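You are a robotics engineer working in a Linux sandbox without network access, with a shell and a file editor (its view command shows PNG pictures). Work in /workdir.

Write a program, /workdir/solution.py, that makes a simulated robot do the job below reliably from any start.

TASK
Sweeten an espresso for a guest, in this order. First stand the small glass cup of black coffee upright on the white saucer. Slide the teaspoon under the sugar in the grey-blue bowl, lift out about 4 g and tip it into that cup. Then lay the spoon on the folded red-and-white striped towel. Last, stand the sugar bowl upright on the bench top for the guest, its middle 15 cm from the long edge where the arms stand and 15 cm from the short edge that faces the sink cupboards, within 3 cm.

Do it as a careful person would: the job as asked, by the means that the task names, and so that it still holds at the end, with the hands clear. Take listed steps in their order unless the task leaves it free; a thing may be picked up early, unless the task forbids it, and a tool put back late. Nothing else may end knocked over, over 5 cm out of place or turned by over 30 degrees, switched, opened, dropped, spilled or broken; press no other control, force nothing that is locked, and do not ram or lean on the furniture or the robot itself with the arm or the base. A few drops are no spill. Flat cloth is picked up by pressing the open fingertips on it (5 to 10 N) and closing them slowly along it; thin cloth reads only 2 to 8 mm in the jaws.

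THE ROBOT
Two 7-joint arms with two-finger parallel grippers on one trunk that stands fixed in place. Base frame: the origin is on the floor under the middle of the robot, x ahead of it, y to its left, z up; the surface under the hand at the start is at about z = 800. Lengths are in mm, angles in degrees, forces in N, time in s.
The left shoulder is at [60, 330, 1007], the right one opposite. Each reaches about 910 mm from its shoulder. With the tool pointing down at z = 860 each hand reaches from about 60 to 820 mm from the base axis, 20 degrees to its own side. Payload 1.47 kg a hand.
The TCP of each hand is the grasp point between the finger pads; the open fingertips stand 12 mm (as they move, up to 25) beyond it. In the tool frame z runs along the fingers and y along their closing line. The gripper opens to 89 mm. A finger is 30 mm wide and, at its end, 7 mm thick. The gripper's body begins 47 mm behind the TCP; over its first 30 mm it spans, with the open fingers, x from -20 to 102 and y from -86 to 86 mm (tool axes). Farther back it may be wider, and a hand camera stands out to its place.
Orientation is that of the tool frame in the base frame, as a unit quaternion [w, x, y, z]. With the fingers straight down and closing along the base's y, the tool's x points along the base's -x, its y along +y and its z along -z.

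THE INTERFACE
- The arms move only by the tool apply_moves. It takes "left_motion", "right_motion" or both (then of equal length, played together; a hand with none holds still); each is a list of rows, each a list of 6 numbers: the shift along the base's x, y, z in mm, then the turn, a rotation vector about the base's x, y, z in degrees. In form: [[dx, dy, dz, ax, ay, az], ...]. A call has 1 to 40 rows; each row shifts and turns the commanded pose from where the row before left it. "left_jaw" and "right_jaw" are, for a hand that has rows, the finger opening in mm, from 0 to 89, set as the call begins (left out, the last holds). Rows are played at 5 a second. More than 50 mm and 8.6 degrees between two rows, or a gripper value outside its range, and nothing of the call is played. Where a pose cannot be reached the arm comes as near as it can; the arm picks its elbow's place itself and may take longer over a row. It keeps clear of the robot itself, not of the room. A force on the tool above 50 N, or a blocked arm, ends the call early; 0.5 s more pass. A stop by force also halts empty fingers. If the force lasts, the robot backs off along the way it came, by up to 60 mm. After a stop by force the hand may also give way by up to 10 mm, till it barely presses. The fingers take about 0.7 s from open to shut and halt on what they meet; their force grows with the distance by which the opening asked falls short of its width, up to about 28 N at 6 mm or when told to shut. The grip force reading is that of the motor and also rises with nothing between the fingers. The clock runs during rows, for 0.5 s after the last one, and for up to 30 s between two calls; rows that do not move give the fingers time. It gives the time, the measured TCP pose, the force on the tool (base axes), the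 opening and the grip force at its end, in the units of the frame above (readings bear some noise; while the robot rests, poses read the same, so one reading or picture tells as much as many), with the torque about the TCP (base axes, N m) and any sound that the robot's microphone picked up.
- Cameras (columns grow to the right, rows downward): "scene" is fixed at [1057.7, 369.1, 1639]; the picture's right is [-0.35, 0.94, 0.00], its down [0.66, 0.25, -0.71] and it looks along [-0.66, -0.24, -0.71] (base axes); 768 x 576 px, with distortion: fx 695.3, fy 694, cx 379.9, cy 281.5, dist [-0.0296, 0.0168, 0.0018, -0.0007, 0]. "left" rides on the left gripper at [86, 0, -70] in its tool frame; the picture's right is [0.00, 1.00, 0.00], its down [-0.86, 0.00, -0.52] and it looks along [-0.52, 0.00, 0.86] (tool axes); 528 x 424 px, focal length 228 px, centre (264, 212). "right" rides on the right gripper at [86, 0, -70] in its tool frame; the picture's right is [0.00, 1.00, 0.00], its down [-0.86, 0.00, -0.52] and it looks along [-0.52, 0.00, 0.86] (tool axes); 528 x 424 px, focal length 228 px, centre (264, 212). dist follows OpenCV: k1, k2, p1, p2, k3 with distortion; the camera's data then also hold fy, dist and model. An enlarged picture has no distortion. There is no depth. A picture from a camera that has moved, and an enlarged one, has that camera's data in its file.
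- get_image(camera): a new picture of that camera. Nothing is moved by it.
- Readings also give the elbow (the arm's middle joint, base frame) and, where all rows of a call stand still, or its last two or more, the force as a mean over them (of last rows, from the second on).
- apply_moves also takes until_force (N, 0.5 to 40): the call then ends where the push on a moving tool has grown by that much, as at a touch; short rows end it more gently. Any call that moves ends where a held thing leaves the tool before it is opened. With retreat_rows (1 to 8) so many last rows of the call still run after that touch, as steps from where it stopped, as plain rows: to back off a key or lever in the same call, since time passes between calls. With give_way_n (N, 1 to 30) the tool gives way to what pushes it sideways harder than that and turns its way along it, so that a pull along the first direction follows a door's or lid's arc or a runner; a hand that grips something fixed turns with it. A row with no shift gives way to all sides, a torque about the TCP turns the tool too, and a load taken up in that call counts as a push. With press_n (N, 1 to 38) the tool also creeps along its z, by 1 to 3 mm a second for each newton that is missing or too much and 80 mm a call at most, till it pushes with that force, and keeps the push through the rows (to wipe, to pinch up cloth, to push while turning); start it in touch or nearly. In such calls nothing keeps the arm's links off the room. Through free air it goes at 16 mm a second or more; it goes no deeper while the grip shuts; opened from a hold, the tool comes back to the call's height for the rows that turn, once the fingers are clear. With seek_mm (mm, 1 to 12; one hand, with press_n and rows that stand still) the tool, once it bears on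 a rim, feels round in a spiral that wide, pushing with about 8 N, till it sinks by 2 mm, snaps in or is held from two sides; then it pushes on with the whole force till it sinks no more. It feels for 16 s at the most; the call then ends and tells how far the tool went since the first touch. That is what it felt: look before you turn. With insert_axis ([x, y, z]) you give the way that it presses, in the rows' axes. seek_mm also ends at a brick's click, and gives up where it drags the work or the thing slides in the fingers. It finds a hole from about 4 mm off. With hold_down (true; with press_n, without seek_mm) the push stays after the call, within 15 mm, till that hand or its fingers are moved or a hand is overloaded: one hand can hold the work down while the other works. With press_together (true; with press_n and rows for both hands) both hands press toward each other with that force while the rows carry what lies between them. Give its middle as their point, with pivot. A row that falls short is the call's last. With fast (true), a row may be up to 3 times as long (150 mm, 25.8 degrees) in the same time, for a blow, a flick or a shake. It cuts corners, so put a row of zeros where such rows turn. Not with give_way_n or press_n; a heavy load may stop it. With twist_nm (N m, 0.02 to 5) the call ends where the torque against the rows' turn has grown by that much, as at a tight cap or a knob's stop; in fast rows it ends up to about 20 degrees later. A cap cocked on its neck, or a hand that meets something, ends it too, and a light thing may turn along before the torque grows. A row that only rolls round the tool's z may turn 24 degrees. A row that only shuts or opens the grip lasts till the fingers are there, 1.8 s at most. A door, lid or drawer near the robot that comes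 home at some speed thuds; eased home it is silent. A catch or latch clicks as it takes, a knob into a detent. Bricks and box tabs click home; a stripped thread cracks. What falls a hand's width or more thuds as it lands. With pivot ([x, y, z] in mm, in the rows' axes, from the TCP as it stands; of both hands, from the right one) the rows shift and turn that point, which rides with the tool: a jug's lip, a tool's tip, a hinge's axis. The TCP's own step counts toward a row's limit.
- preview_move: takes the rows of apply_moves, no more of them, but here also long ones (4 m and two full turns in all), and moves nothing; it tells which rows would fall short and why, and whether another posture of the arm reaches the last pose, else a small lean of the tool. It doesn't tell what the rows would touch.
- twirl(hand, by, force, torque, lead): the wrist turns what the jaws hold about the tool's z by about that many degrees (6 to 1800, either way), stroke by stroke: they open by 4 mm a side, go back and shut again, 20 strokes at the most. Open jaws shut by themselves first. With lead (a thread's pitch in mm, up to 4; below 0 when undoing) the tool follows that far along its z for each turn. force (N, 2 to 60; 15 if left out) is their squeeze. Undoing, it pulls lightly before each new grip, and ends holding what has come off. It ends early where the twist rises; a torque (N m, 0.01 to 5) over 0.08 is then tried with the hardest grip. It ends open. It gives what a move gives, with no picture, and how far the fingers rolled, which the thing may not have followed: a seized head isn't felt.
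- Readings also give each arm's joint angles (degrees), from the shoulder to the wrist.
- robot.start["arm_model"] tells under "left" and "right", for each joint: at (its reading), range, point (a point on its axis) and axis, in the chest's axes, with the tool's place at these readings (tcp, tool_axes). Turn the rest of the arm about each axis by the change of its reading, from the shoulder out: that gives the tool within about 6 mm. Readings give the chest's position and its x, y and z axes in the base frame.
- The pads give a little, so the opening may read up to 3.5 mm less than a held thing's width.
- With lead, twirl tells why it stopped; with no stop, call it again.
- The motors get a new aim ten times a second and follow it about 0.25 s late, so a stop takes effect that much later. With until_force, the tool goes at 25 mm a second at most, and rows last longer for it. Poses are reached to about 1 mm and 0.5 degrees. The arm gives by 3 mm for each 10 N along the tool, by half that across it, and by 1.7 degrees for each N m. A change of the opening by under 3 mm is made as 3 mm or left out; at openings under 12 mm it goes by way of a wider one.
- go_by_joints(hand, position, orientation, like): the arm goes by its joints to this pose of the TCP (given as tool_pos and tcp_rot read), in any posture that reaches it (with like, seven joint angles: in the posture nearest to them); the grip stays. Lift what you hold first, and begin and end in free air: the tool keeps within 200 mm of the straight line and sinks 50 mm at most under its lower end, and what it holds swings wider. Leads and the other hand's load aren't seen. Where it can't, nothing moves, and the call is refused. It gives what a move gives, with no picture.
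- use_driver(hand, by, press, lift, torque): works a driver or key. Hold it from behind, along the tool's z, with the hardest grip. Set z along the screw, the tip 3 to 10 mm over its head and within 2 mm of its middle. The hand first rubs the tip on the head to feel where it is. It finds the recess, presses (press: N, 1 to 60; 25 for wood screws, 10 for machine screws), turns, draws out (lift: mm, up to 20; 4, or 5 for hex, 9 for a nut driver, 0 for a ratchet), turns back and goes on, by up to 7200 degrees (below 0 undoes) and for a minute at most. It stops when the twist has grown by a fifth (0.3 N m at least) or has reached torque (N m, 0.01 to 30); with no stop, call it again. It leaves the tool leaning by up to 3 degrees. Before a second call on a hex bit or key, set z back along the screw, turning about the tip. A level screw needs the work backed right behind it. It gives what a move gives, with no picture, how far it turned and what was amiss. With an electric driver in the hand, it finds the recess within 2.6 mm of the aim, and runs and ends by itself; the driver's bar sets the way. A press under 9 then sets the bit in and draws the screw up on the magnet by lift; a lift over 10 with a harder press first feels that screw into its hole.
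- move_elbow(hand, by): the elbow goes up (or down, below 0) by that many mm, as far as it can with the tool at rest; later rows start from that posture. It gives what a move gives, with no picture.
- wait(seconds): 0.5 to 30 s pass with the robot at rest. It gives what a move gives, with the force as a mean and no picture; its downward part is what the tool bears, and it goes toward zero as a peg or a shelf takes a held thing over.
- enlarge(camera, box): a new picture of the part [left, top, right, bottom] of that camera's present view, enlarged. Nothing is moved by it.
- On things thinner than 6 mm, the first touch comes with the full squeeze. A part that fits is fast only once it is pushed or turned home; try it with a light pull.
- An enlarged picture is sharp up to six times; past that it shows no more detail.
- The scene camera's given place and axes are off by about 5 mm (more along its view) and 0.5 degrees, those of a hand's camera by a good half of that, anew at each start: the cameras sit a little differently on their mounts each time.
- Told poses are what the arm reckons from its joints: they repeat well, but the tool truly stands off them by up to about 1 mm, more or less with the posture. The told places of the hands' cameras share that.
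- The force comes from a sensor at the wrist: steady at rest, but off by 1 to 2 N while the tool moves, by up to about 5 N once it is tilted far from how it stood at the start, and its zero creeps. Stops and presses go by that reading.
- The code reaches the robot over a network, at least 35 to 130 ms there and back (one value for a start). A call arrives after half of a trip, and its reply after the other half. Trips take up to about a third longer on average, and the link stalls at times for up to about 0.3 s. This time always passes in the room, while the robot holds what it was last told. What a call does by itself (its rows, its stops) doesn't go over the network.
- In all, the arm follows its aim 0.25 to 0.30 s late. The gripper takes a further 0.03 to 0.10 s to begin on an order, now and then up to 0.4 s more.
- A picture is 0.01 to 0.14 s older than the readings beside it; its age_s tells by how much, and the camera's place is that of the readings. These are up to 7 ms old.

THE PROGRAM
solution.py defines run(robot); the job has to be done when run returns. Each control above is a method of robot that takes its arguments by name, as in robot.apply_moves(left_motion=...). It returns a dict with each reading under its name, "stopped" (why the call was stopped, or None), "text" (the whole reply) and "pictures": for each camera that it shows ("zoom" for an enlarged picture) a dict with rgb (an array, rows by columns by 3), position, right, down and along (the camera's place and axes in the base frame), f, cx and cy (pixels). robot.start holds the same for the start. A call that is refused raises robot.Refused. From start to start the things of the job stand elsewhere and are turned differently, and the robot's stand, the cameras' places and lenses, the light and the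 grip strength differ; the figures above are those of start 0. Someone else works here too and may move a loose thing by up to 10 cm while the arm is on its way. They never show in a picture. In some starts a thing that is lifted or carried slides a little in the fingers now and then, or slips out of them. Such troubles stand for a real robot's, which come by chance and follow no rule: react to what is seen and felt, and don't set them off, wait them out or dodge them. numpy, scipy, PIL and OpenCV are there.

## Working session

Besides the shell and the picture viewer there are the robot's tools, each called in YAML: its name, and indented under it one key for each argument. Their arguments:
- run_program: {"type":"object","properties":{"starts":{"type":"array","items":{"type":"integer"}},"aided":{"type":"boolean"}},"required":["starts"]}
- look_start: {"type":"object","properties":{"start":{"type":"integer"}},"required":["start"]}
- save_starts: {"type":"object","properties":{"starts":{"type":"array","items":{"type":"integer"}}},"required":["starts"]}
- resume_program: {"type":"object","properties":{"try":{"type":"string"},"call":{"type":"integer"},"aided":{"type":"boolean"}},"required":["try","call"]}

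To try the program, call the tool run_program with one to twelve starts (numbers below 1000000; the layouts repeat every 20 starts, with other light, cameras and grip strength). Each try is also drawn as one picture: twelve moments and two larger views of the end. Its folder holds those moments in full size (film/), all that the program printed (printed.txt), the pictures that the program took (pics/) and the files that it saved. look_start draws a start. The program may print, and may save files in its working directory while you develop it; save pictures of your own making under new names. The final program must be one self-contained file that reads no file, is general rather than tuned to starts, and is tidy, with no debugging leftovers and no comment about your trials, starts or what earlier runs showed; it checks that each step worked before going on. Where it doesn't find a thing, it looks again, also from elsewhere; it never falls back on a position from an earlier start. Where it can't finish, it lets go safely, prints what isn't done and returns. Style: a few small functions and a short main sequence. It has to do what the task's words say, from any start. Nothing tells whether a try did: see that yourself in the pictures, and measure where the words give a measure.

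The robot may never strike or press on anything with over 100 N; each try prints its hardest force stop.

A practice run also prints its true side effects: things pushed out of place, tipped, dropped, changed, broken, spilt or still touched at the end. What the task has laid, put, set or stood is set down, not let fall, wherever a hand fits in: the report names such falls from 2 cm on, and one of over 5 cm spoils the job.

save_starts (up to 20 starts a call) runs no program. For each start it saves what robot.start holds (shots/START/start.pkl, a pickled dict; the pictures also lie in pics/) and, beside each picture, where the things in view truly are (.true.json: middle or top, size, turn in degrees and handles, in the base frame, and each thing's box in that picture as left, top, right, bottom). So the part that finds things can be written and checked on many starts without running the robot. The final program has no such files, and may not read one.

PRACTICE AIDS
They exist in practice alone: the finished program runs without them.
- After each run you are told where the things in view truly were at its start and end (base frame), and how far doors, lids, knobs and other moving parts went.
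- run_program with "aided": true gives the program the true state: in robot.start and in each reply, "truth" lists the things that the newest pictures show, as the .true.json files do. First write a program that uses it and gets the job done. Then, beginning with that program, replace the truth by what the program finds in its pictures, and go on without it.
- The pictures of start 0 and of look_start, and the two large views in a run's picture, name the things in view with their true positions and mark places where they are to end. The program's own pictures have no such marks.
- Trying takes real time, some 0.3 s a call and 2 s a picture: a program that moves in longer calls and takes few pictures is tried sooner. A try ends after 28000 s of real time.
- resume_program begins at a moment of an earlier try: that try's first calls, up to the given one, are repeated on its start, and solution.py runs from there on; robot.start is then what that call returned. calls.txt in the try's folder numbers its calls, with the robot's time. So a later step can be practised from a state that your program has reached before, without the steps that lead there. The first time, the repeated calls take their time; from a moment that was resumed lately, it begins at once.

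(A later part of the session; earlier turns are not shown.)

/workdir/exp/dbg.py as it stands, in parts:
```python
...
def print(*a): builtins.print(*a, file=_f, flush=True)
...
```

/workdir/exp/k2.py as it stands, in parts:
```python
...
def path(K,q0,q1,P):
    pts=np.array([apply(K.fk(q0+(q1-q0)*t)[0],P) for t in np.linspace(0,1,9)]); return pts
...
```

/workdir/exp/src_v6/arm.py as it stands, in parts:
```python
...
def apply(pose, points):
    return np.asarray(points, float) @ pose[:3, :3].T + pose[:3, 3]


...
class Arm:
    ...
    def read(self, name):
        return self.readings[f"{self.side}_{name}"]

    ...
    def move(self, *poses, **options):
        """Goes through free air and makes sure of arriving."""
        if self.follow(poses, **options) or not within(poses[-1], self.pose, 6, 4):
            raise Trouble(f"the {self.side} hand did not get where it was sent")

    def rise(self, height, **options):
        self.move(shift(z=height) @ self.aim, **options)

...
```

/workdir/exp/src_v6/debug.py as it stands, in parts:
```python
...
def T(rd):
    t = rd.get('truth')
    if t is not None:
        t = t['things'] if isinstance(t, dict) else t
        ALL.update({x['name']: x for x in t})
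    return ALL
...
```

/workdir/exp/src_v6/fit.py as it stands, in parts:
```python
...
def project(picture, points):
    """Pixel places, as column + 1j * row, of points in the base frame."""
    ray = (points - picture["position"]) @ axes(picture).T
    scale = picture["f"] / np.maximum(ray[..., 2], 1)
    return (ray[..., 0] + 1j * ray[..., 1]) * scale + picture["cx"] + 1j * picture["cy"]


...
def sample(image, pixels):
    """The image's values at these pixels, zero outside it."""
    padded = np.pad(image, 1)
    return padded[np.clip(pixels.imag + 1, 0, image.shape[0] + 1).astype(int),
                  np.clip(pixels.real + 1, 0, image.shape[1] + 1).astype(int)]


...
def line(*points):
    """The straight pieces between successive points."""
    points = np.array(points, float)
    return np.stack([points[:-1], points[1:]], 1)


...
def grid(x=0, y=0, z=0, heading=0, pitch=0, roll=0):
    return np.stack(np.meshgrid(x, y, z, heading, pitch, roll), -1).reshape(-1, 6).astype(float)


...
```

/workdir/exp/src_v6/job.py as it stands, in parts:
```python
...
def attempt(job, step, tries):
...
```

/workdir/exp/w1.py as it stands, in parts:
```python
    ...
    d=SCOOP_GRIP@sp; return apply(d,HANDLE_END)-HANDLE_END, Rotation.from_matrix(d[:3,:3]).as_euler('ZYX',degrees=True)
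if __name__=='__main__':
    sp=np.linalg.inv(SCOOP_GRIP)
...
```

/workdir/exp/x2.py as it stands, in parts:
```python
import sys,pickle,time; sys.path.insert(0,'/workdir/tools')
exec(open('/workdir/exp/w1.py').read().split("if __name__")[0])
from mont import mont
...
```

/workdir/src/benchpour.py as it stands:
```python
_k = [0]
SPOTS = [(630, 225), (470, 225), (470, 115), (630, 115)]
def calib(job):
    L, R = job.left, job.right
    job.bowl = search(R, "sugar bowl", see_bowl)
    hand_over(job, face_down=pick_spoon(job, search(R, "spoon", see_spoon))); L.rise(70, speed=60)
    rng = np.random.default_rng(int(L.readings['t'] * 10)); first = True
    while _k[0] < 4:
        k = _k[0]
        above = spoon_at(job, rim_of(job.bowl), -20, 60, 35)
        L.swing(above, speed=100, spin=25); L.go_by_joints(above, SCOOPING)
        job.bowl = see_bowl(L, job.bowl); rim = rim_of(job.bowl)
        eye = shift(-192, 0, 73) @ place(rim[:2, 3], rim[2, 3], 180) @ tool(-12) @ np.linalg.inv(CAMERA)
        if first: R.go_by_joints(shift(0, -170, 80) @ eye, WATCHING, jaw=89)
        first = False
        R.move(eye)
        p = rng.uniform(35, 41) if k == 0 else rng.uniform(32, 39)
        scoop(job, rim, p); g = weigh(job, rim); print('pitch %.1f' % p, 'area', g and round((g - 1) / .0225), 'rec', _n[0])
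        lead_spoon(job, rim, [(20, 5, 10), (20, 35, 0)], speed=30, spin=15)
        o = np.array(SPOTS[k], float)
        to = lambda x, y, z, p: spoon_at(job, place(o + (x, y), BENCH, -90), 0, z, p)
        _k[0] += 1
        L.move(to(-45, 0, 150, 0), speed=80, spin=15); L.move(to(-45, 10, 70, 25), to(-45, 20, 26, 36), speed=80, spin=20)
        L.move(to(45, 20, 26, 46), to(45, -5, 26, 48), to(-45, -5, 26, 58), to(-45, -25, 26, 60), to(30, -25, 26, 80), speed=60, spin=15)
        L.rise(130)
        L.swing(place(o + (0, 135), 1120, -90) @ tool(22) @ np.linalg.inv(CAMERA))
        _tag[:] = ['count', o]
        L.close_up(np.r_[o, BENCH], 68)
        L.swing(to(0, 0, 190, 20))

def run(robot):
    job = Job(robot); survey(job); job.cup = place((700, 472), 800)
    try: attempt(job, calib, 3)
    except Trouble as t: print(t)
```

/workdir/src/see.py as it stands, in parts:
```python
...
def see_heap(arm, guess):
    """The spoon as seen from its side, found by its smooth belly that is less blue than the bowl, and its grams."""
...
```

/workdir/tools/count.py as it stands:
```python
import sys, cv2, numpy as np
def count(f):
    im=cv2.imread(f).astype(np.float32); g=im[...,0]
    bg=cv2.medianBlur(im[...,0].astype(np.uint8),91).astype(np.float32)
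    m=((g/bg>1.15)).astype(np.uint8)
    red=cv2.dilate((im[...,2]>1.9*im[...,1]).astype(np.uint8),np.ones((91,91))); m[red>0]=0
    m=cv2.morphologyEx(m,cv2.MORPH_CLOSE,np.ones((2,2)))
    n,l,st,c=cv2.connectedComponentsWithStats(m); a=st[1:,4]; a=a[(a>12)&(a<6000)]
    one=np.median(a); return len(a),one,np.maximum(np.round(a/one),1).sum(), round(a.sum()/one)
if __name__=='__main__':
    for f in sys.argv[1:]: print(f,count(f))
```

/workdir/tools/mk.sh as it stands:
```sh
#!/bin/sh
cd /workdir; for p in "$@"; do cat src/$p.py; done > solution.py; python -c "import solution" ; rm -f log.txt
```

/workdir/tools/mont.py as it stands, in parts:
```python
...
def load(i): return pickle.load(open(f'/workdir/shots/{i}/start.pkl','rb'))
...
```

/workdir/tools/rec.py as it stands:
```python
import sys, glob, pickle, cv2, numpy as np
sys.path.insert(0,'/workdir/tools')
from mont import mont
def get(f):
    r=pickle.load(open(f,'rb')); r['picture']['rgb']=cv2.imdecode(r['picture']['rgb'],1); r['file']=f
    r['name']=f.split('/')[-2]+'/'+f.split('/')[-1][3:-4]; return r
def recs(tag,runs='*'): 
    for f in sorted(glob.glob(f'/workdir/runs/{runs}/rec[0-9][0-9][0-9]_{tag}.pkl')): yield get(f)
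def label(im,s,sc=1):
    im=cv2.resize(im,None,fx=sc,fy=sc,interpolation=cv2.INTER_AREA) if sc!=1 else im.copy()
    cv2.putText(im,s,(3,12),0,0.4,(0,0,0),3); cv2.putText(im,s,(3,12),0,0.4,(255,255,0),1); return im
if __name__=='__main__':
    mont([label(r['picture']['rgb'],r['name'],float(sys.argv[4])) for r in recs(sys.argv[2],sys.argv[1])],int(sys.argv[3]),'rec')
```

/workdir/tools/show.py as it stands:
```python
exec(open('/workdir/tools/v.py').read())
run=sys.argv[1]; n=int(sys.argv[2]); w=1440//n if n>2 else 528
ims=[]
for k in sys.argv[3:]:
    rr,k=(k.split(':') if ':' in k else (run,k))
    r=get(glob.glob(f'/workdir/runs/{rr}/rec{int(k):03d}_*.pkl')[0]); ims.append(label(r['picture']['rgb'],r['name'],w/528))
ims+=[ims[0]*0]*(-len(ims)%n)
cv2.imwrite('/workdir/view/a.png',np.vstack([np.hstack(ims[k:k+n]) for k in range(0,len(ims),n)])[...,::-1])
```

```bash
cd /workdir && cat > exp/x8.py <<'E'
import sys; sys.path.insert(0,'/workdir/tools')
from rec import *
from count import count
ims=[]
for r in recs('countZ',sys.argv[1]):
    cv2.imwrite('/tmp/c.png',r['picture']['rgb'][...,::-1]); print(r['name'],count('/tmp/c.png')); ims.append(label(r['picture']['rgb'][...,::-1],r['name']))
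ims+= [ims[0]*0]*(-len(ims)%3)
cv2.imwrite('/workdir/view/b.png',np.vstack([np.hstack(ims[i:i+3]) for i in range(0,len(ims),3)]))
E
python exp/x8.py '050*'; grep -n "heap area\|TROUBLE" runs/050*/log.txt; grep -B8 -A8 TROUBLE runs/050_start7/log.txt
```

```text
050_start47/015_countZ (77, np.float64(57.0), np.float64(99.0), 100)
050_start47/019_countZ (22, np.float64(54.0), np.float64(22.0), 22)
050_start47/023_countZ (94, np.float64(55.0), np.float64(101.0), 102)
050_start67/015_countZ (63, np.float64(57.0), np.float64(72.0), 72)
050_start67/019_countZ (81, np.float64(53.0), np.float64(100.0), 97)
050_start67/023_countZ (71, np.float64(52.0), np.float64(86.0), 84)
050_start7/015_countZ (109, np.float64(59.0), np.float64(134.0), 130)
050_start7/019_countZ (80, np.float64(55.5), np.float64(89.0), 88)
050_start7/023_countZ (76, np.float64(56.0), np.float64(86.0), 86)
runs/050_start47/log.txt:75:   heap area 145.875
runs/050_start47/log.txt:80:   heap area 158.3125
runs/050_start47/log.txt:104:   heap area 90.6875
runs/050_start47/log.txt:109:   heap area 94.25
runs/050_start47/log.txt:133:   heap area 157.6875
runs/050_start47/log.txt:138:   heap area 184.875
runs/050_start47/log.txt:162:   heap area 136.625
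runs/050_start47/log.txt:167:   heap area 113.8125
runs/050_start47/log.txt:174:TROUBLE the left hand did not get where it was sent
runs/050_start67/log.txt:75:   heap area 126.9375
runs/050_start67/log.txt:80:   heap area 148.75
runs/050_start67/log.txt:104:   heap area 166.5625
runs/050_start67/log.txt:109:   heap area 149.0625
runs/050_start67/log.txt:133:   heap area 138.25
runs/050_start67/log.txt:138:   heap area 118.5625
runs/050_start67/log.txt:162:   heap area 130.375
runs/050_start67/log.txt:167:   heap area 184.375
runs/050_start67/log.txt:174:TROUBLE the left hand did not get where it was sent
runs/050_start7/log.txt:75:   heap area 181.4375
runs/050_start7/log.txt:80:   heap area 199.125
runs/050_start7/log.txt:104:   heap area 150.125
runs/050_start7/log.txt:109:   heap area 147.9375
runs/050_start7/log.txt:133:   heap area 122.4375
runs/050_start7/log.txt:138:   heap area 110.375
runs/050_start7/log.txt:162:   heap area 123.6875
runs/050_start7/log.txt:167:   heap area 110.875
runs/050_start7/log.txt:174:TROUBLE the left hand did not get where it was sent
   fit 0.53 of 0.28 [-0.4  0.   0.5  0.  -0.9  0. ]
   heap area 110.875
SEE heap [-0.4  0.   0.5] [ 0.  -0.9  0. ] 3.49 
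   230.6 l [449.  62. 941.] h -90 F [-0.2, 1.5, 0.0] w 8.8 [  33    0  -21  139   82   62 -137] ez 1300 
   234.2 l [585. 247. 944.] h -90 F [0.4, 1.3, -0.3] w 8.8 [  13   27  -32  106   72   93 -138] ez 1249 
   236.9 l [585. 245. 900.] h -92 F [0.2, 0.3, 0.1] w 8.8 [  34   20  -39  111   46   63 -121] ez 1270 
   243.5 l [661. 118. 956.] h -93 F [0.3, -0.2, 0.0] w 8.8 [ 49  47 -43  62  14  83 -80] ez 1180 
   245.1 l [ 660.  120. 1057.] h -93 F [0.3, 0.1, -0.3] w 8.8 [ 32  57 -36  19  15 110 -78] ez 1132 
TROUBLE the left hand did not get where it was sent
   246.1 r [354. -50. 934.] h -180 F [0.2, -0.1, 0.1] w 88.7 [  54  -16   -6  141  -14   47 -124] ez 1303 
   247.5 r [343. -50. 983.] h -180 F [0.1, 0.1, 0.2] w 88.7 [  54  -20   -5  137  -13   56 -124] ez 1300 
   248.6 r [ 344.  -50. 1010.] h -180 F [0.1, 0.1, 0.1] w 88.7 [  55  -22   -5  133  -12   61 -125] ez 1299 
   253.4 r [ 463. -424. 1048.] h 33 F [-0.1, 0.6, 0.8] w 88.7 [ 10 -30 -29 136   9  52 -55] ez 1284 
BY JOINTS from [ 10 -30 -29 136   9  52 -55]
   255.1 r [ 464. -423. 1048.] h 32 F [0.0, 0.3, 0.8] w 88.7 [ 12 -30 -29 136   8  52 -53] ez 1283 
   255.9 l [ 659.  120. 1061.] h -94 F [-0.1, -0.6, -0.2] w 8.8 [ 32  55 -35  22  14 109 -79] ez 1141 
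BY JOINTS from [ 32  55 -35  22  14 109 -79]
```

View /workdir/view/b.png

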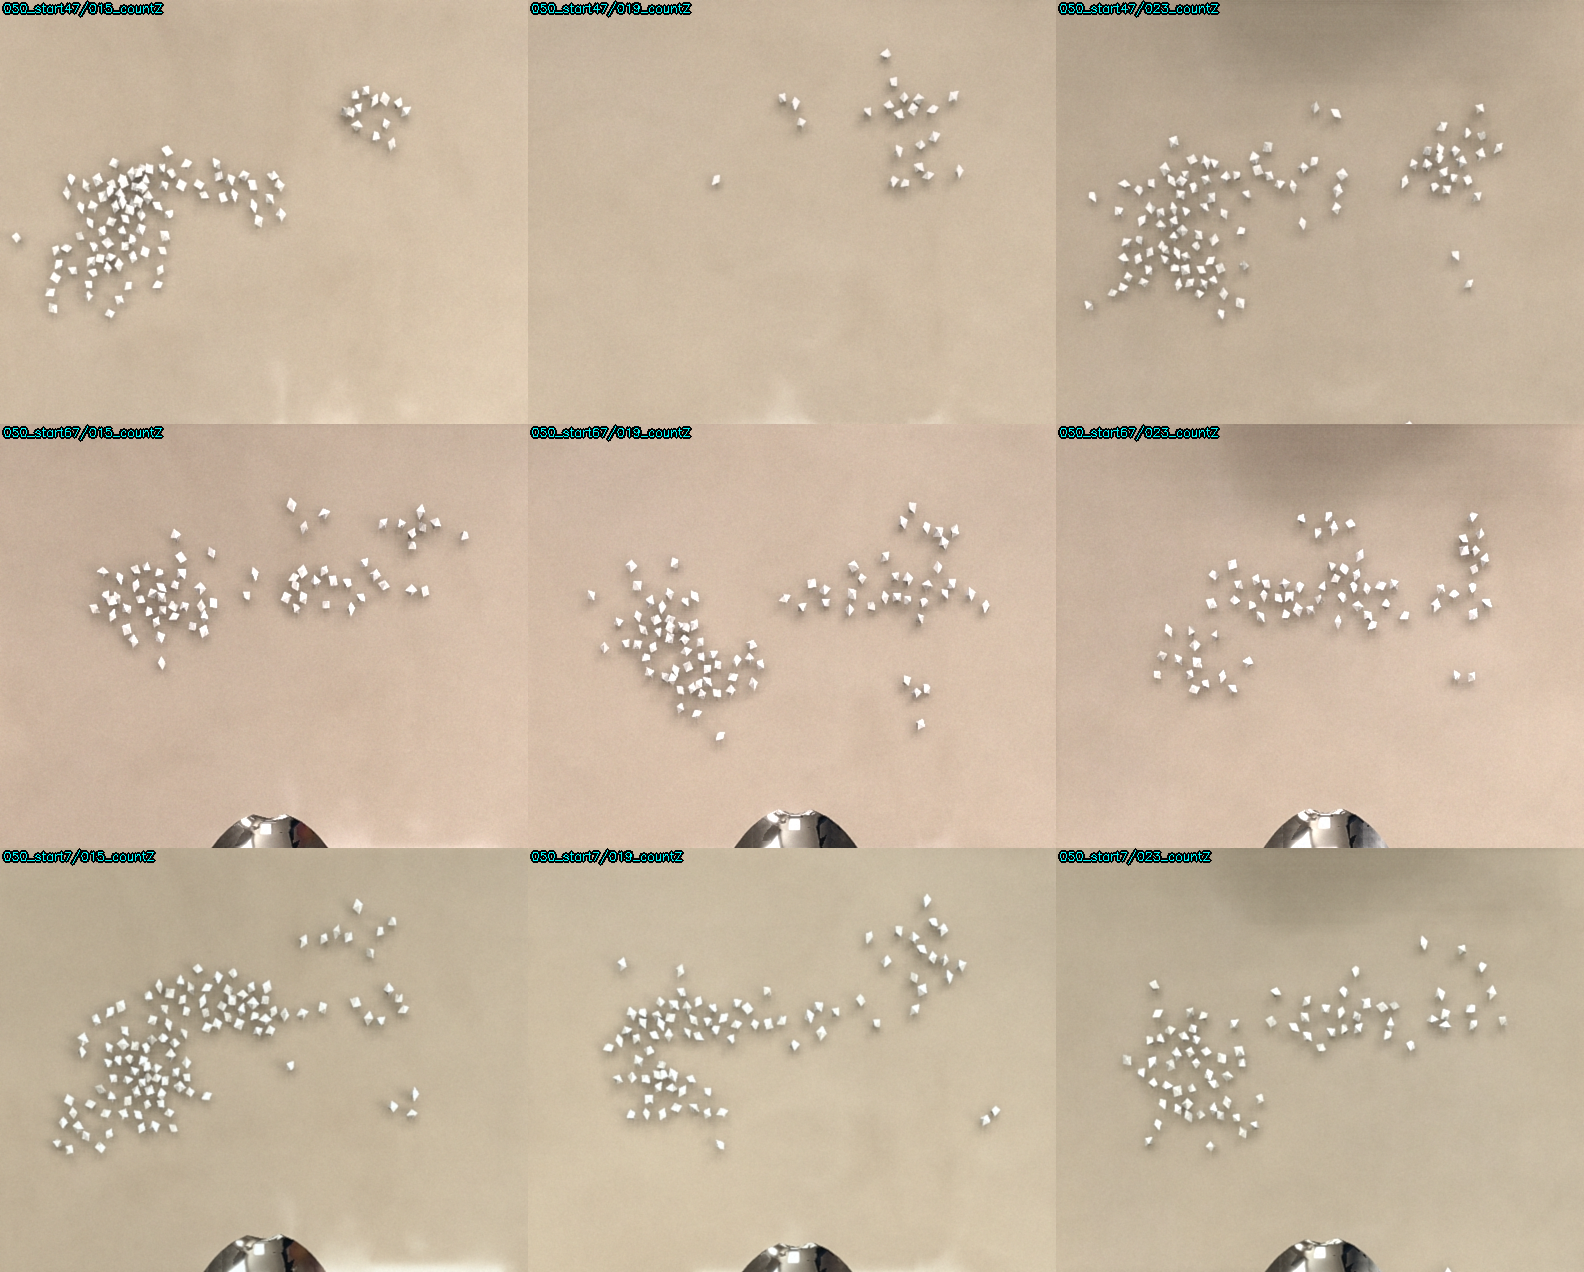

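View /workdir/runs/050_start7/film.png

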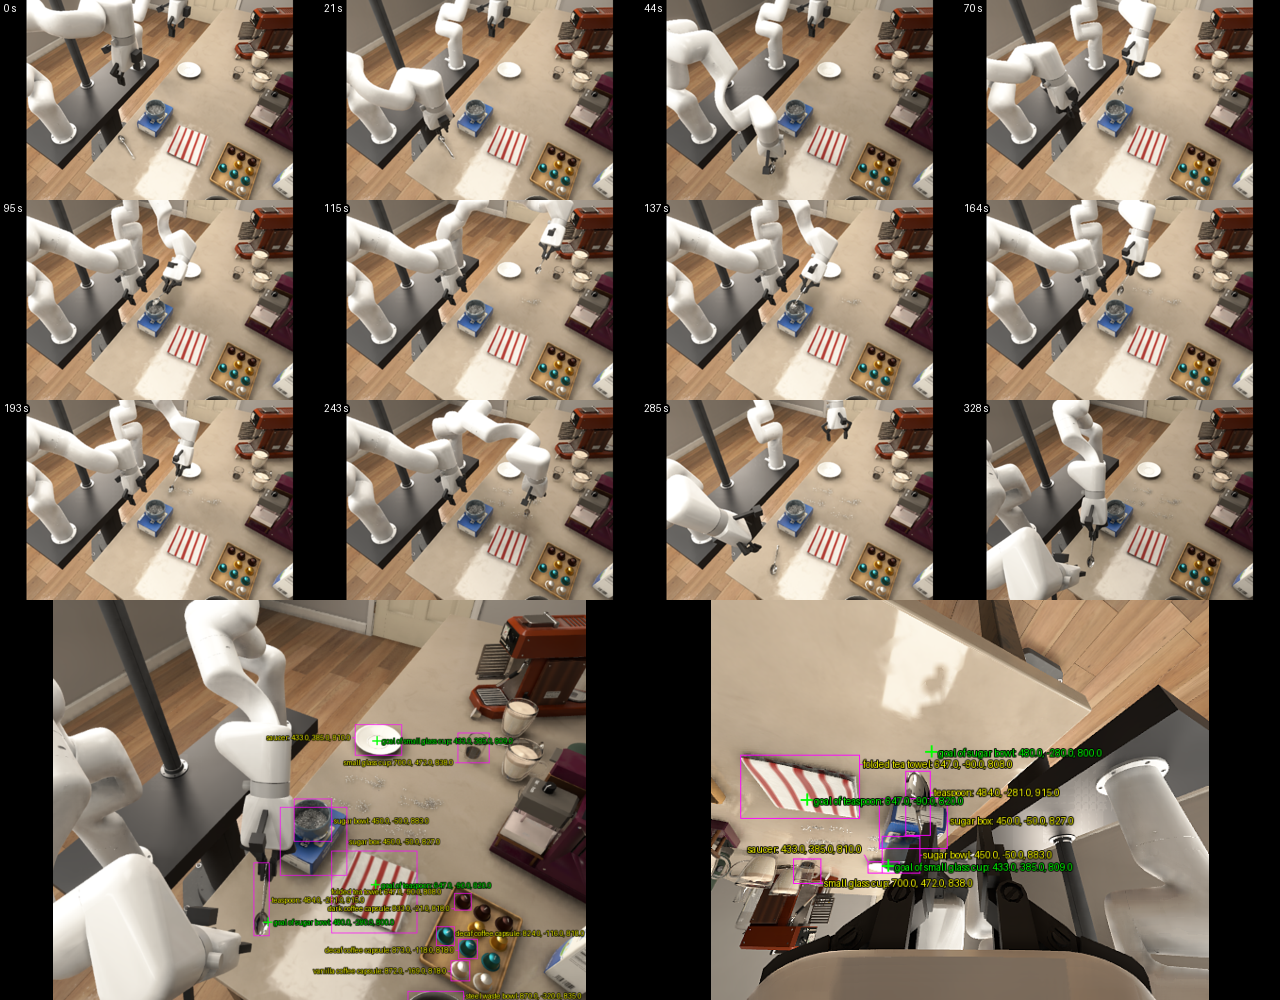

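```bash
cd /workdir && cat > exp/x9.py <<'E'
import pickle,numpy as np,re,glob,collections
D=pickle.load(open('/workdir/exp/heaps.pkl','rb')); R=pickle.load(open('/workdir/exp/heaps_v3.pkl','rb')); O=pickle.load(open('/workdir/exp/heaps_old.pkl','rb'))
runs=collections.OrderedDict()
for d,r,o in zip(D,R,O): runs.setdefault(d[0].split('/')[0],[]).append((r[1],o[1]))
first=[];last=[]
for k,v in runs.items():
    if any(x[0] is None for x in v) or '309' in k: continue
    a=[round(np.mean([(x[0]-1)/.0225 for x in v[i:i+2]])) for i in range(0,len(v),2)]
    first.append(a[0]); last.append(a[-1])
    if k>'042': print(k,a)
print('first',np.percentile(first,[0,10,25,50,75,90,100]),len(first)); print('last',np.percentile(last,[0,10,25,50,75,90,100]))
E
python exp/x9.py; python tools/show.py 050_start47 4 13 14 17 18 21 22 25 26
```

```text
042_start400 [126]
042_start401 [179, 150]
042_start402 [117, 157]
042_start403 [132, 226, 229, 115, 168]
042_start404 [150]
042_start405 [186]
042_start406 [166]
042_start407 [151]
042_start408 [131]
042_start409 [233, 63, 120, 150]
042_start410 [111, 185, 159]
042_start411 [153]
043_start412 [138]
043_start413 [227, 148]
043_start414 [142]
043_start415 [174]
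043_start416 [153, 145]
043_start417 [144]
043_start418 [129]
043_start419 [116]
043_start420 [235, 127]
043_start421 [173]
043_start422 [140]
043_start423 [164]
048_start424 [120, 157, 191]
048_start425 [150, 123, 129]
048_start426 [130, 155]
048_start427 [160]
048_start428 [134]
048_start429 [107, 183]
048_start431 [142, 165]
048_start432 [141]
048_start433 [236, 103, 136]
048_start434 [86, 156]
048_start435 [104, 144]
first [ 86.   116.7  132.   144.   159.25 173.3  236.  ] 88
last [101.   130.7  141.   150.5  161.25 170.6  191.  ]
```

View /workdir/view/a.png

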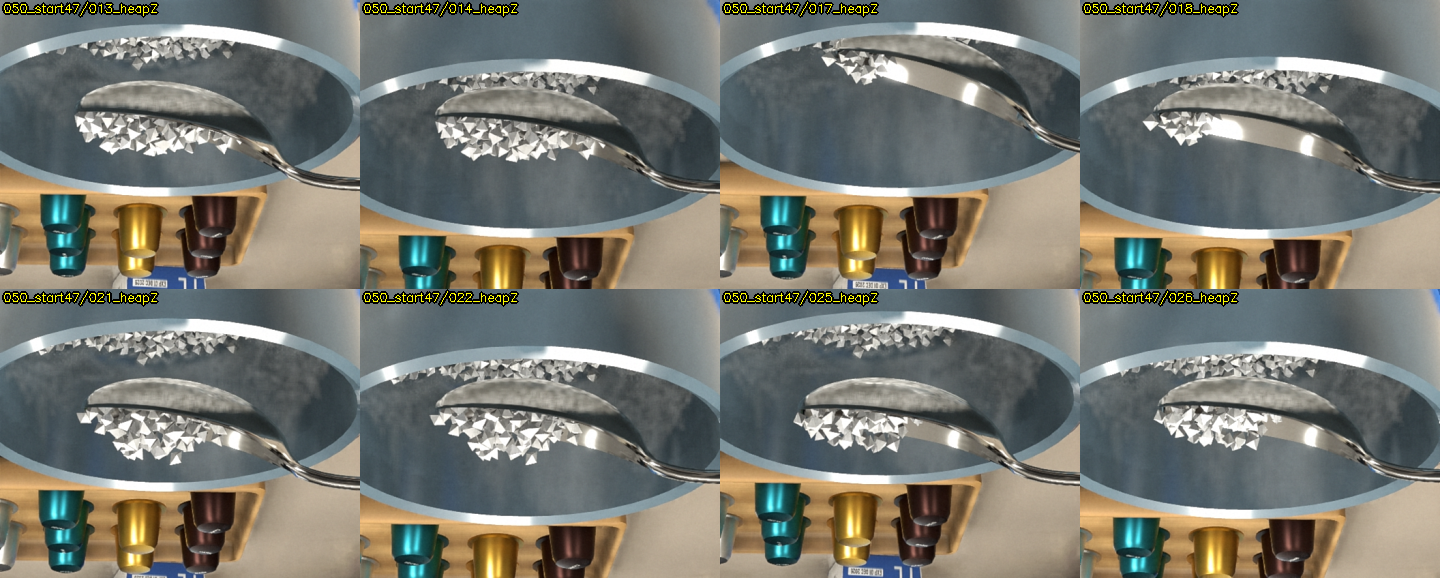

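```bash
cd /workdir && python - <<'E'
s=open('src/benchpour.py').read()
s=s.replace("SPOTS = [(630, 225), (470, 225), (470, 115), (630, 115)]","SPOTS = [(620, 235), (455, 235), (455, 120), (610, 125)]")
s=s.replace("p = rng.uniform(35, 41) if k == 0 else rng.uniform(32, 39)","p = rng.uniform(30, 36) if k == 0 else rng.uniform(24, 32)")
s=s.replace("        L.rise(130)\n","        L.move(to(0, 0, 60, 70), to(0, 10, 150, 35))\n")
s=s.replace("try: attempt(job, calib, 3)","try: attempt(job, calib, 2)")
open('src/benchpour.py','w').write(s)
E
tools/mk.sh arm fit see debug job benchpour
```

```text
(no output)
```

run_program:
  starts: [7,27,87,107]

```text
start 7: the program ran to its end; ended at 242 s after 115 calls; force stops 0; side effects: spilled 14 ml or g; teaspoon is still touched; something was spilt; picture: runs/051_start7/film.png
truly, at the start (base frame, mm): small glass cup middle [700.0, 472.0, 838.0], turned -160.0 degrees; saucer middle [433.0, 385.0, 810.0], turned 20.0 degrees; teaspoon middle [412.0, -246.0, 807.0], turned 156.0 degrees; sugar bowl middle [450.0, -50.0, 883.0], turned -90.0 degrees; folded tea towel middle [647.0, -90.0, 808.0], turned 5.0 degrees; coffee bench front top [470.0, 520.0, 800.0], turned -90.0 degrees; sugar box middle [450.0, -50.0, 827.0], turned -90.0 degrees
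truly, at the end (base frame, mm): small glass cup middle [700.0, 472.0, 838.0], turned -160.0 degrees; saucer middle [433.0, 385.0, 810.0], turned 20.0 degrees; teaspoon middle [612.0, 193.0, 1009.0], turned -90.0 degrees; sugar bowl middle [450.0, -50.0, 883.0], turned -90.0 degrees; folded tea towel middle [647.0, -90.0, 808.0], turned 5.0 degrees; coffee bench front top [470.0, 520.0, 800.0], turned -90.0 degrees; sugar box middle [450.0, -50.0, 827.0], turned -90.0 degrees; milk spout middle [882.0, 232.0, 979.0], turned to 0.0 degrees (shut 0.0, open 75.0); froth dial middle [892.0, 186.0, 1029.0], turned to 60.0 degrees (shut -60.0, open 60.0); milk container lid middle [901.0, 179.0, 951.0], turned -98.0 degrees; clear milk container middle [902.0, 179.0, 924.0], turned -98.0 degrees; double-wall glass mug middle [905.0, 273.0, 877.0], turned 136.0 degrees; latte machine capsule lid middle [953.0, 256.0, 1044.0], turned to -0.0 degrees (shut 0.0, open 85.0); double-wall glass mug middle [857.0, 463.0, 852.0], turned -6.0 degrees; black drip tray middle [916.0, 261.0, 815.0], turned -98.0 degrees; latte button middle [981.0, 152.0, 1025.0], slid to -0.0 (shut 0.0, open 2.0)
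truly, parts that move: milk spout turns from 0 (shut) to 75 (open) degrees: 0 at the start, 0 to 0 on the way, 0 at the end; frother button slides from 0 (shut) to 2 (open) mm: -0 at the start, -0 to -0 on the way, -0 at the end; froth dial turns from -60 (shut) to 60 (open) degrees: 60 at the start, 60 to 60 on the way, 60 at the end; latte machine capsule lid turns from 0 (shut) to 85 (open) degrees: -0 at the start, -0 to -0 on the way, -0 at the end; cup size dial turns from -50 (shut) to 50 (open) degrees: -50 at the start, -50 to -50 on the way, -50 at the end; steam machine brew button slides from 0 (shut) to 2 (open) mm: -0 at the start, -0 to -0 on the way, -0 at the end; steam wand turns from 0 (shut) to 72 (open) degrees: 0 at the start, 0 to 0 on the way, 0 at the end; latte button slides from 0 (shut) to 2 (open) mm: -0 at the start, -0 to -0 on the way, -0 at the end
pitch 35.9 area 186 rec 14
pitch 31.8 area 151 rec 18
pitch 26.2 area 120 rec 22
pitch 24.7 area 154 rec 26

start 27: the program ran to its end; ended at 132 s after 75 calls; force stops 0; side effects: none; picture: runs/051_start27/film.png
truly, at the start (base frame, mm): small glass cup middle [700.0, 472.0, 838.0], turned -160.0 degrees; saucer middle [433.0, 385.0, 810.0], turned 20.0 degrees; teaspoon middle [412.0, -246.0, 807.0], turned 156.0 degrees; sugar bowl middle [450.0, -50.0, 883.0], turned -90.0 degrees; folded tea towel middle [647.0, -90.0, 808.0], turned 5.0 degrees; coffee bench front top [470.0, 520.0, 800.0], turned -90.0 degrees; sugar box middle [450.0, -50.0, 827.0], turned -90.0 degrees; cup size dial middle [682.0, 745.0, 1063.0], turned to -50.0 degrees (shut -50.0, open 50.0); steam machine brew button middle [688.0, 747.0, 1031.0], slid to -0.0 (shut 0.0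, open 2.0); folding cup shelf middle [651.0, 828.0, 945.0], turned to 92.0 degrees (shut 0.0, open 92.0); used vanilla coffee capsule middle [667.0, 687.0, 814.0], turned -86.0 degrees; steam wand middle [721.0, 757.0, 940.0], turned to 0.0 degrees (shut 0.0, open 72.0); steam machine capsule lid middle [727.0, 807.0, 1105.0], turned to -0.0 degrees (shut 0.0, open 100.0)
truly, at the end (base frame, mm): small glass cup middle [700.0, 472.0, 838.0], turned -160.0 degrees; saucer middle [433.0, 385.0, 810.0], turned 20.0 degrees; teaspoon middle [497.0, -318.0, 807.0], turned -74.0 degrees; sugar bowl middle [450.0, -50.0, 883.0], turned -90.0 degrees; folded tea towel middle [647.0, -90.0, 808.0], turned 5.0 degrees; coffee bench front top [470.0, 520.0, 800.0], turned -90.0 degrees; cup size dial middle [682.0, 745.0, 1063.0], turned to -50.0 degrees (shut -50.0, open 50.0); steam machine brew button middle [688.0, 747.0, 1031.0], slid to -0.0 (shut 0.0, open 2.0); sugar box middle [450.0, -50.0, 827.0], turned -90.0 degrees; used vanilla coffee capsule middle [667.0, 687.0, 814.0], turned -86.0 degrees; double-wall glass mug middle [857.0, 463.0, 852.0], turned -6.0 degrees
truly, parts that move: cup size dial turns from -50 (shut) to 50 (open) degrees: -50 at the start, -50 to -50 on the way, -50 at the end; steam machine brew button slides from 0 (shut) to 2 (open) mm: -0 at the start, -0 to -0 on the way, -0 at the end; folding cup shelf turns from 0 (shut) to 92 (open) degrees: 92 at the start, 92 to 92 on the way, 92 at the end; steam wand turns from 0 (shut) to 72 (open) degrees: 0 at the start, 0 to 0 on the way, 0 at the end; steam machine capsule lid turns from 0 (shut) to 100 (open) degrees: -0 at the start, -0 to -0 on the way, -0 at the end
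The spoon slipped out of the left hand.
The spoon slipped out of the right hand.
every attempt failed

start 87: the program ran to its end; ended at 242 s after 115 calls; force stops 0; side effects: spilled 14 ml or g; teaspoon is still touched; something was spilt; picture: runs/051_start87/film.png
truly, at the start (base frame, mm): small glass cup middle [700.0, 472.0, 838.0], turned -160.0 degrees; saucer middle [433.0, 385.0, 810.0], turned 20.0 degrees; teaspoon middle [412.0, -246.0, 807.0], turned 156.0 degrees; sugar bowl middle [450.0, -50.0, 883.0], turned -90.0 degrees; folded tea towel middle [647.0, -90.0, 808.0], turned 5.0 degrees; coffee bench front top [470.0, 520.0, 800.0], turned -90.0 degrees; sugar box middle [450.0, -50.0, 827.0], turned -90.0 degrees; cup size dial middle [682.0, 745.0, 1063.0], turned to -50.0 degrees (shut -50.0, open 50.0); steam machine brew button middle [688.0, 747.0, 1031.0], slid to -0.0 (shut 0.0, open 2.0); folding cup shelf middle [651.0, 828.0, 945.0], turned to 92.0 degrees (shut 0.0, open 92.0)
truly, at the end (base frame, mm): small glass cup middle [700.0, 472.0, 838.0], turned -160.0 degrees; saucer middle [433.0, 385.0, 810.0], turned 20.0 degrees; teaspoon middle [610.0, 197.0, 1011.0], turned -90.0 degrees; sugar bowl middle [450.0, -50.0, 883.0], turned -90.0 degrees; folded tea towel middle [647.0, -90.0, 808.0], turned 5.0 degrees; coffee bench front top [470.0, 520.0, 800.0], turned -90.0 degrees; sugar box middle [450.0, -50.0, 827.0], turned -90.0 degrees; milk spout middle [882.0, 232.0, 979.0], turned to 0.0 degrees (shut 0.0, open 75.0); froth dial middle [892.0, 186.0, 1029.0], turned to 60.0 degrees (shut -60.0, open 60.0); milk container lid middle [901.0, 179.0, 951.0], turned -98.0 degrees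; clear milk container middle [902.0, 179.0, 924.0], turned -98.0 degrees; double-wall glass mug middle [905.0, 273.0, 877.0], turned 136.0 degrees; latte machine capsule lid middle [953.0, 256.0, 1044.0], turned to -0.0 degrees (shut 0.0, open 85.0); double-wall glass mug middle [857.0, 463.0, 852.0], turned -6.0 degrees; black drip tray middle [916.0, 261.0, 815.0], turned -98.0 degrees; frother button middle [924.0, 412.0, 866.0], slid to -0.0 (shut 0.0, open 2.0)
truly, parts that move: cup size dial turns from -50 (shut) to 50 (open) degrees: -50 at the start, -50 to -50 on the way, -50 at the end; steam machine brew button slides from 0 (shut) to 2 (open) mm: -0 at the start, -0 to -0 on the way, -0 at the end; folding cup shelf turns from 0 (shut) to 92 (open) degrees: 92 at the start, 92 to 92 on the way, 92 at the end; milk spout turns from 0 (shut) to 75 (open) degrees: 0 at the start, 0 to 0 on the way, 0 at the end; frother button slides from 0 (shut) to 2 (open) mm: -0 at the start, -0 to -0 on the way, -0 at the end; froth dial turns from -60 (shut) to 60 (open) degrees: 60 at the start, 60 to 60 on the way, 60 at the end; latte machine capsule lid turns from 0 (shut) to 85 (open) degrees: -0 at the start, -0 to -0 on the way, -0 at the end; steam wand turns from 0 (shut) to 72 (open) degrees: 0 at the start, 0 to 0 on the way, 0 at the end
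pitch 34.2 area 218 rec 14
pitch 25.2 area 187 rec 18
pitch 28.7 area 115 rec 22
pitch 27.7 area 104 rec 26

start 107: the program ran to its end; ended at 299 s after 145 calls; force stops 0; side effects: spilled 16 ml or g; something was spilt; picture: runs/051_start107/film.png
truly, at the start (base frame, mm): small glass cup middle [700.0, 472.0, 838.0], turned -160.0 degrees; saucer middle [433.0, 385.0, 810.0], turned 20.0 degrees; teaspoon middle [412.0, -246.0, 807.0], turned 156.0 degrees; sugar bowl middle [450.0, -50.0, 883.0], turned -90.0 degrees; folded tea towel middle [647.0, -90.0, 808.0], turned 5.0 degrees; coffee bench front top [470.0, 520.0, 800.0], turned -90.0 degrees; sugar box middle [450.0, -50.0, 827.0], turned -90.0 degrees; folding cup shelf middle [651.0, 828.0, 945.0], turned to 92.0 degrees (shut 0.0, open 92.0); used vanilla coffee capsule middle [667.0, 687.0, 814.0], turned -86.0 degrees; steam wand middle [721.0, 757.0, 940.0], turned to 0.0 degrees (shut 0.0, open 72.0)
truly, at the end (base frame, mm): small glass cup middle [700.0, 472.0, 838.0], turned -160.0 degrees; saucer middle [433.0, 385.0, 810.0], turned 20.0 degrees; teaspoon middle [593.0, 175.0, 807.0], turned -88.0 degrees; sugar bowl middle [450.0, -50.0, 883.0], turned -90.0 degrees; folded tea towel middle [647.0, -90.0, 808.0], turned 5.0 degrees; coffee bench front top [470.0, 520.0, 800.0], turned -90.0 degrees; sugar box middle [450.0, -50.0, 827.0], turned -90.0 degrees; used vanilla coffee capsule middle [667.0, 687.0, 814.0], turned -86.0 degrees; double-wall glass mug middle [857.0, 463.0, 852.0], turned -6.0 degrees
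truly, parts that move: folding cup shelf turns from 0 (shut) to 92 (open) degrees: 92 at the start, 92 to 92 on the way, 92 at the end; steam wand turns from 0 (shut) to 72 (open) degrees: 0 at the start, 0 to 0 on the way, 0 at the end; milk spout turns from 0 (shut) to 75 (open) degrees: 0 at the start, 0 to 0 on the way, 0 at the end; frother button slides from 0 (shut) to 2 (open) mm: -0 at the start, -0 to -0 on the way, -0 at the end; froth dial turns from -60 (shut) to 60 (open) degrees: 60 at the start, 60 to 60 on the way, 60 at the end; latte machine capsule lid turns from 0 (shut) to 85 (open) degrees: -0 at the start, -0 to -0 on the way, -0 at the end; latte button slides from 0 (shut) to 2 (open) mm: -0 at the start, -0 to -0 on the way, -0 at the end
pitch 33.3 area 182 rec 14
pitch 28.3 area 184 rec 18
pitch 24.5 area 193 rec 22
pitch 25.7 area 163 rec 26
The spoon slipped out of the left hand.
The right hand did not get where it was sent.
every attempt failed
```

```bash
cd /workdir && python exp/x8.py '051*' && python - <<'E'
import cv2
im=cv2.imread('/workdir/view/b.png'); cv2.imwrite('/workdir/view/b.png',cv2.resize(im,None,fx=.75,fy=.75,interpolation=cv2.INTER_AREA))
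E
```

```text
051_start107/015_countZ (88, np.float64(59.5), np.float64(135.0), 131)
051_start107/019_countZ (67, np.float64(53.0), np.float64(101.0), 100)
051_start107/023_countZ (92, np.float64(54.5), np.float64(100.0), 98)
051_start7/015_countZ (95, np.float64(57.0), np.float64(125.0), 125)
051_start7/019_countZ (82, np.float64(54.5), np.float64(93.0), 92)
051_start7/023_countZ (56, np.float64(54.0), np.float64(62.0), 60)
051_start7/027_countZ (96, np.float64(62.0), np.float64(108.0), 105)
051_start87/015_countZ (126, np.float64(57.0), np.float64(149.0), 147)
051_start87/019_countZ (101, np.float64(56.0), np.float64(121.0), 116)
051_start87/023_countZ (47, np.float64(56.0), np.float64(55.0), 51)
051_start87/027_countZ (59, np.float64(56.0), np.float64(65.0), 65)
```

View /workdir/view/b.png

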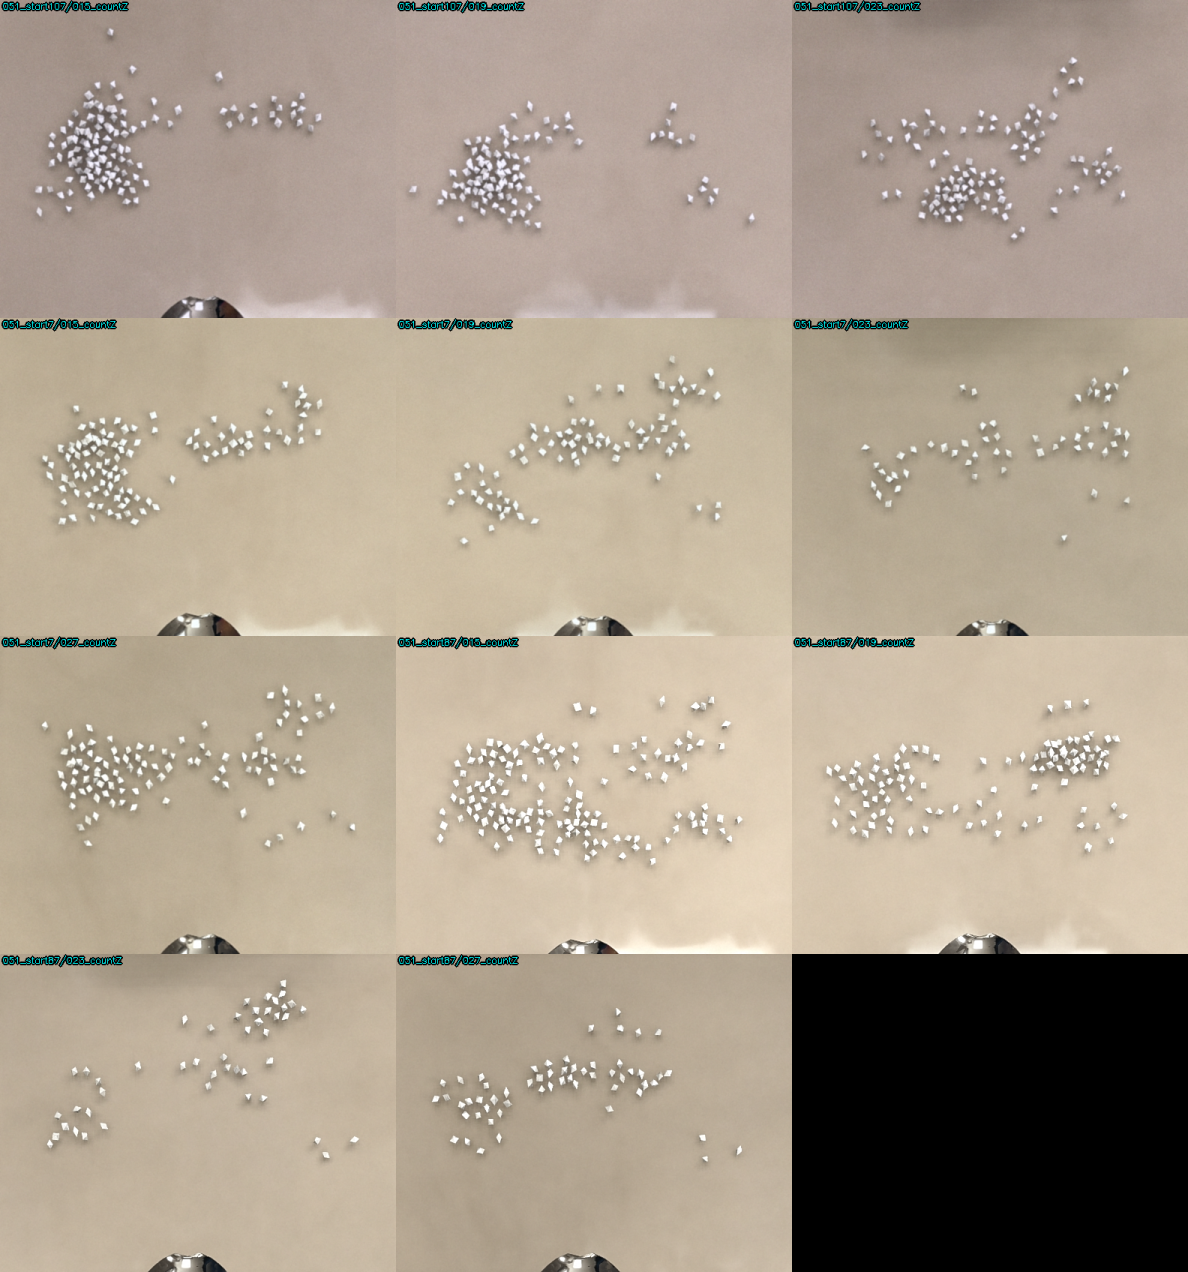

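```bash
cd /workdir && cat > exp/y1.py <<'E'
import sys,pickle; sys.path.insert(0,'/workdir/tools')
exec(open('/workdir/exp/w1.py').read().split("if __name__")[0])
def log(*a): pass
from rec import get
from count import count
class P:
    def __init__(s,p): s.p=p
    def close_up(s,*a): return s.p
S=[]
for run in sorted(glob.glob('/workdir/runs/029_start7')+glob.glob('/workdir/runs/05[01]*')):
    for f in sorted(glob.glob(run+'/rec*countZ.pkl')):
        k=int(f.split('/')[-1][3:6]); r=get(f); cv2.imwrite('/tmp/c.png',r['picture']['rgb'][...,::-1]); c=count('/tmp/c.png')
        views=[]
        for j in (k-2,k-1):
            h=get(f'{run}/rec{j:03d}_heapZ.pkl'); sp,_=see_heap(P(h['picture']),h['args'][0]); views.append((h['picture'],sp))
        S.append((r['name'],(c[2]+c[3])/2,views))
pickle.dump(S,open('/workdir/exp/counted.pkl','wb'))
E
python exp/y1.py; cat > exp/y2.py <<'E'
import sys,pickle; sys.path.insert(0,'/workdir/tools')
exec(open('/workdir/exp/w1.py').read().split("if __name__")[0])
S=pickle.load(open('/workdir/exp/counted.pkl','rb')); S.sort(key=lambda s:s[1])
X,Z=np.arange(20,78,0.25),np.arange(0,26,0.25)
def rect(picture,spoon,im):
    px=project(picture,apply(spoon,grid(X,0,Z)[:,:3])); return sample(im,px).reshape(len(X),-1).T[::-1]
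if __name__=='__main__':
    ims=[]
    for n,c,V in S:
        row=[]
        for p,sp in V:
            im=np.dstack([rect(p,sp,p['rgb'][...,k]) for k in (2,1,0)]).copy()
            cv2.line(im,(0,104-38),(8,104-38),(0,0,255),1); cv2.line(im,(224,104-38),(232,104-38),(0,0,255),1)
            row.append(im)
        im=np.hstack(row); cv2.putText(im,f'{n[:12]} {c:.0f}',(2,12),0,.45,(0,255,255),1); ims.append(im)
    ims.append(ims[0]*0)
    cv2.imwrite('/workdir/view/b.png',np.vstack([np.hstack(ims[i:i+3]) for i in range(0,24,3)]))
E
python exp/y2.py
```

```text
(no output)
```

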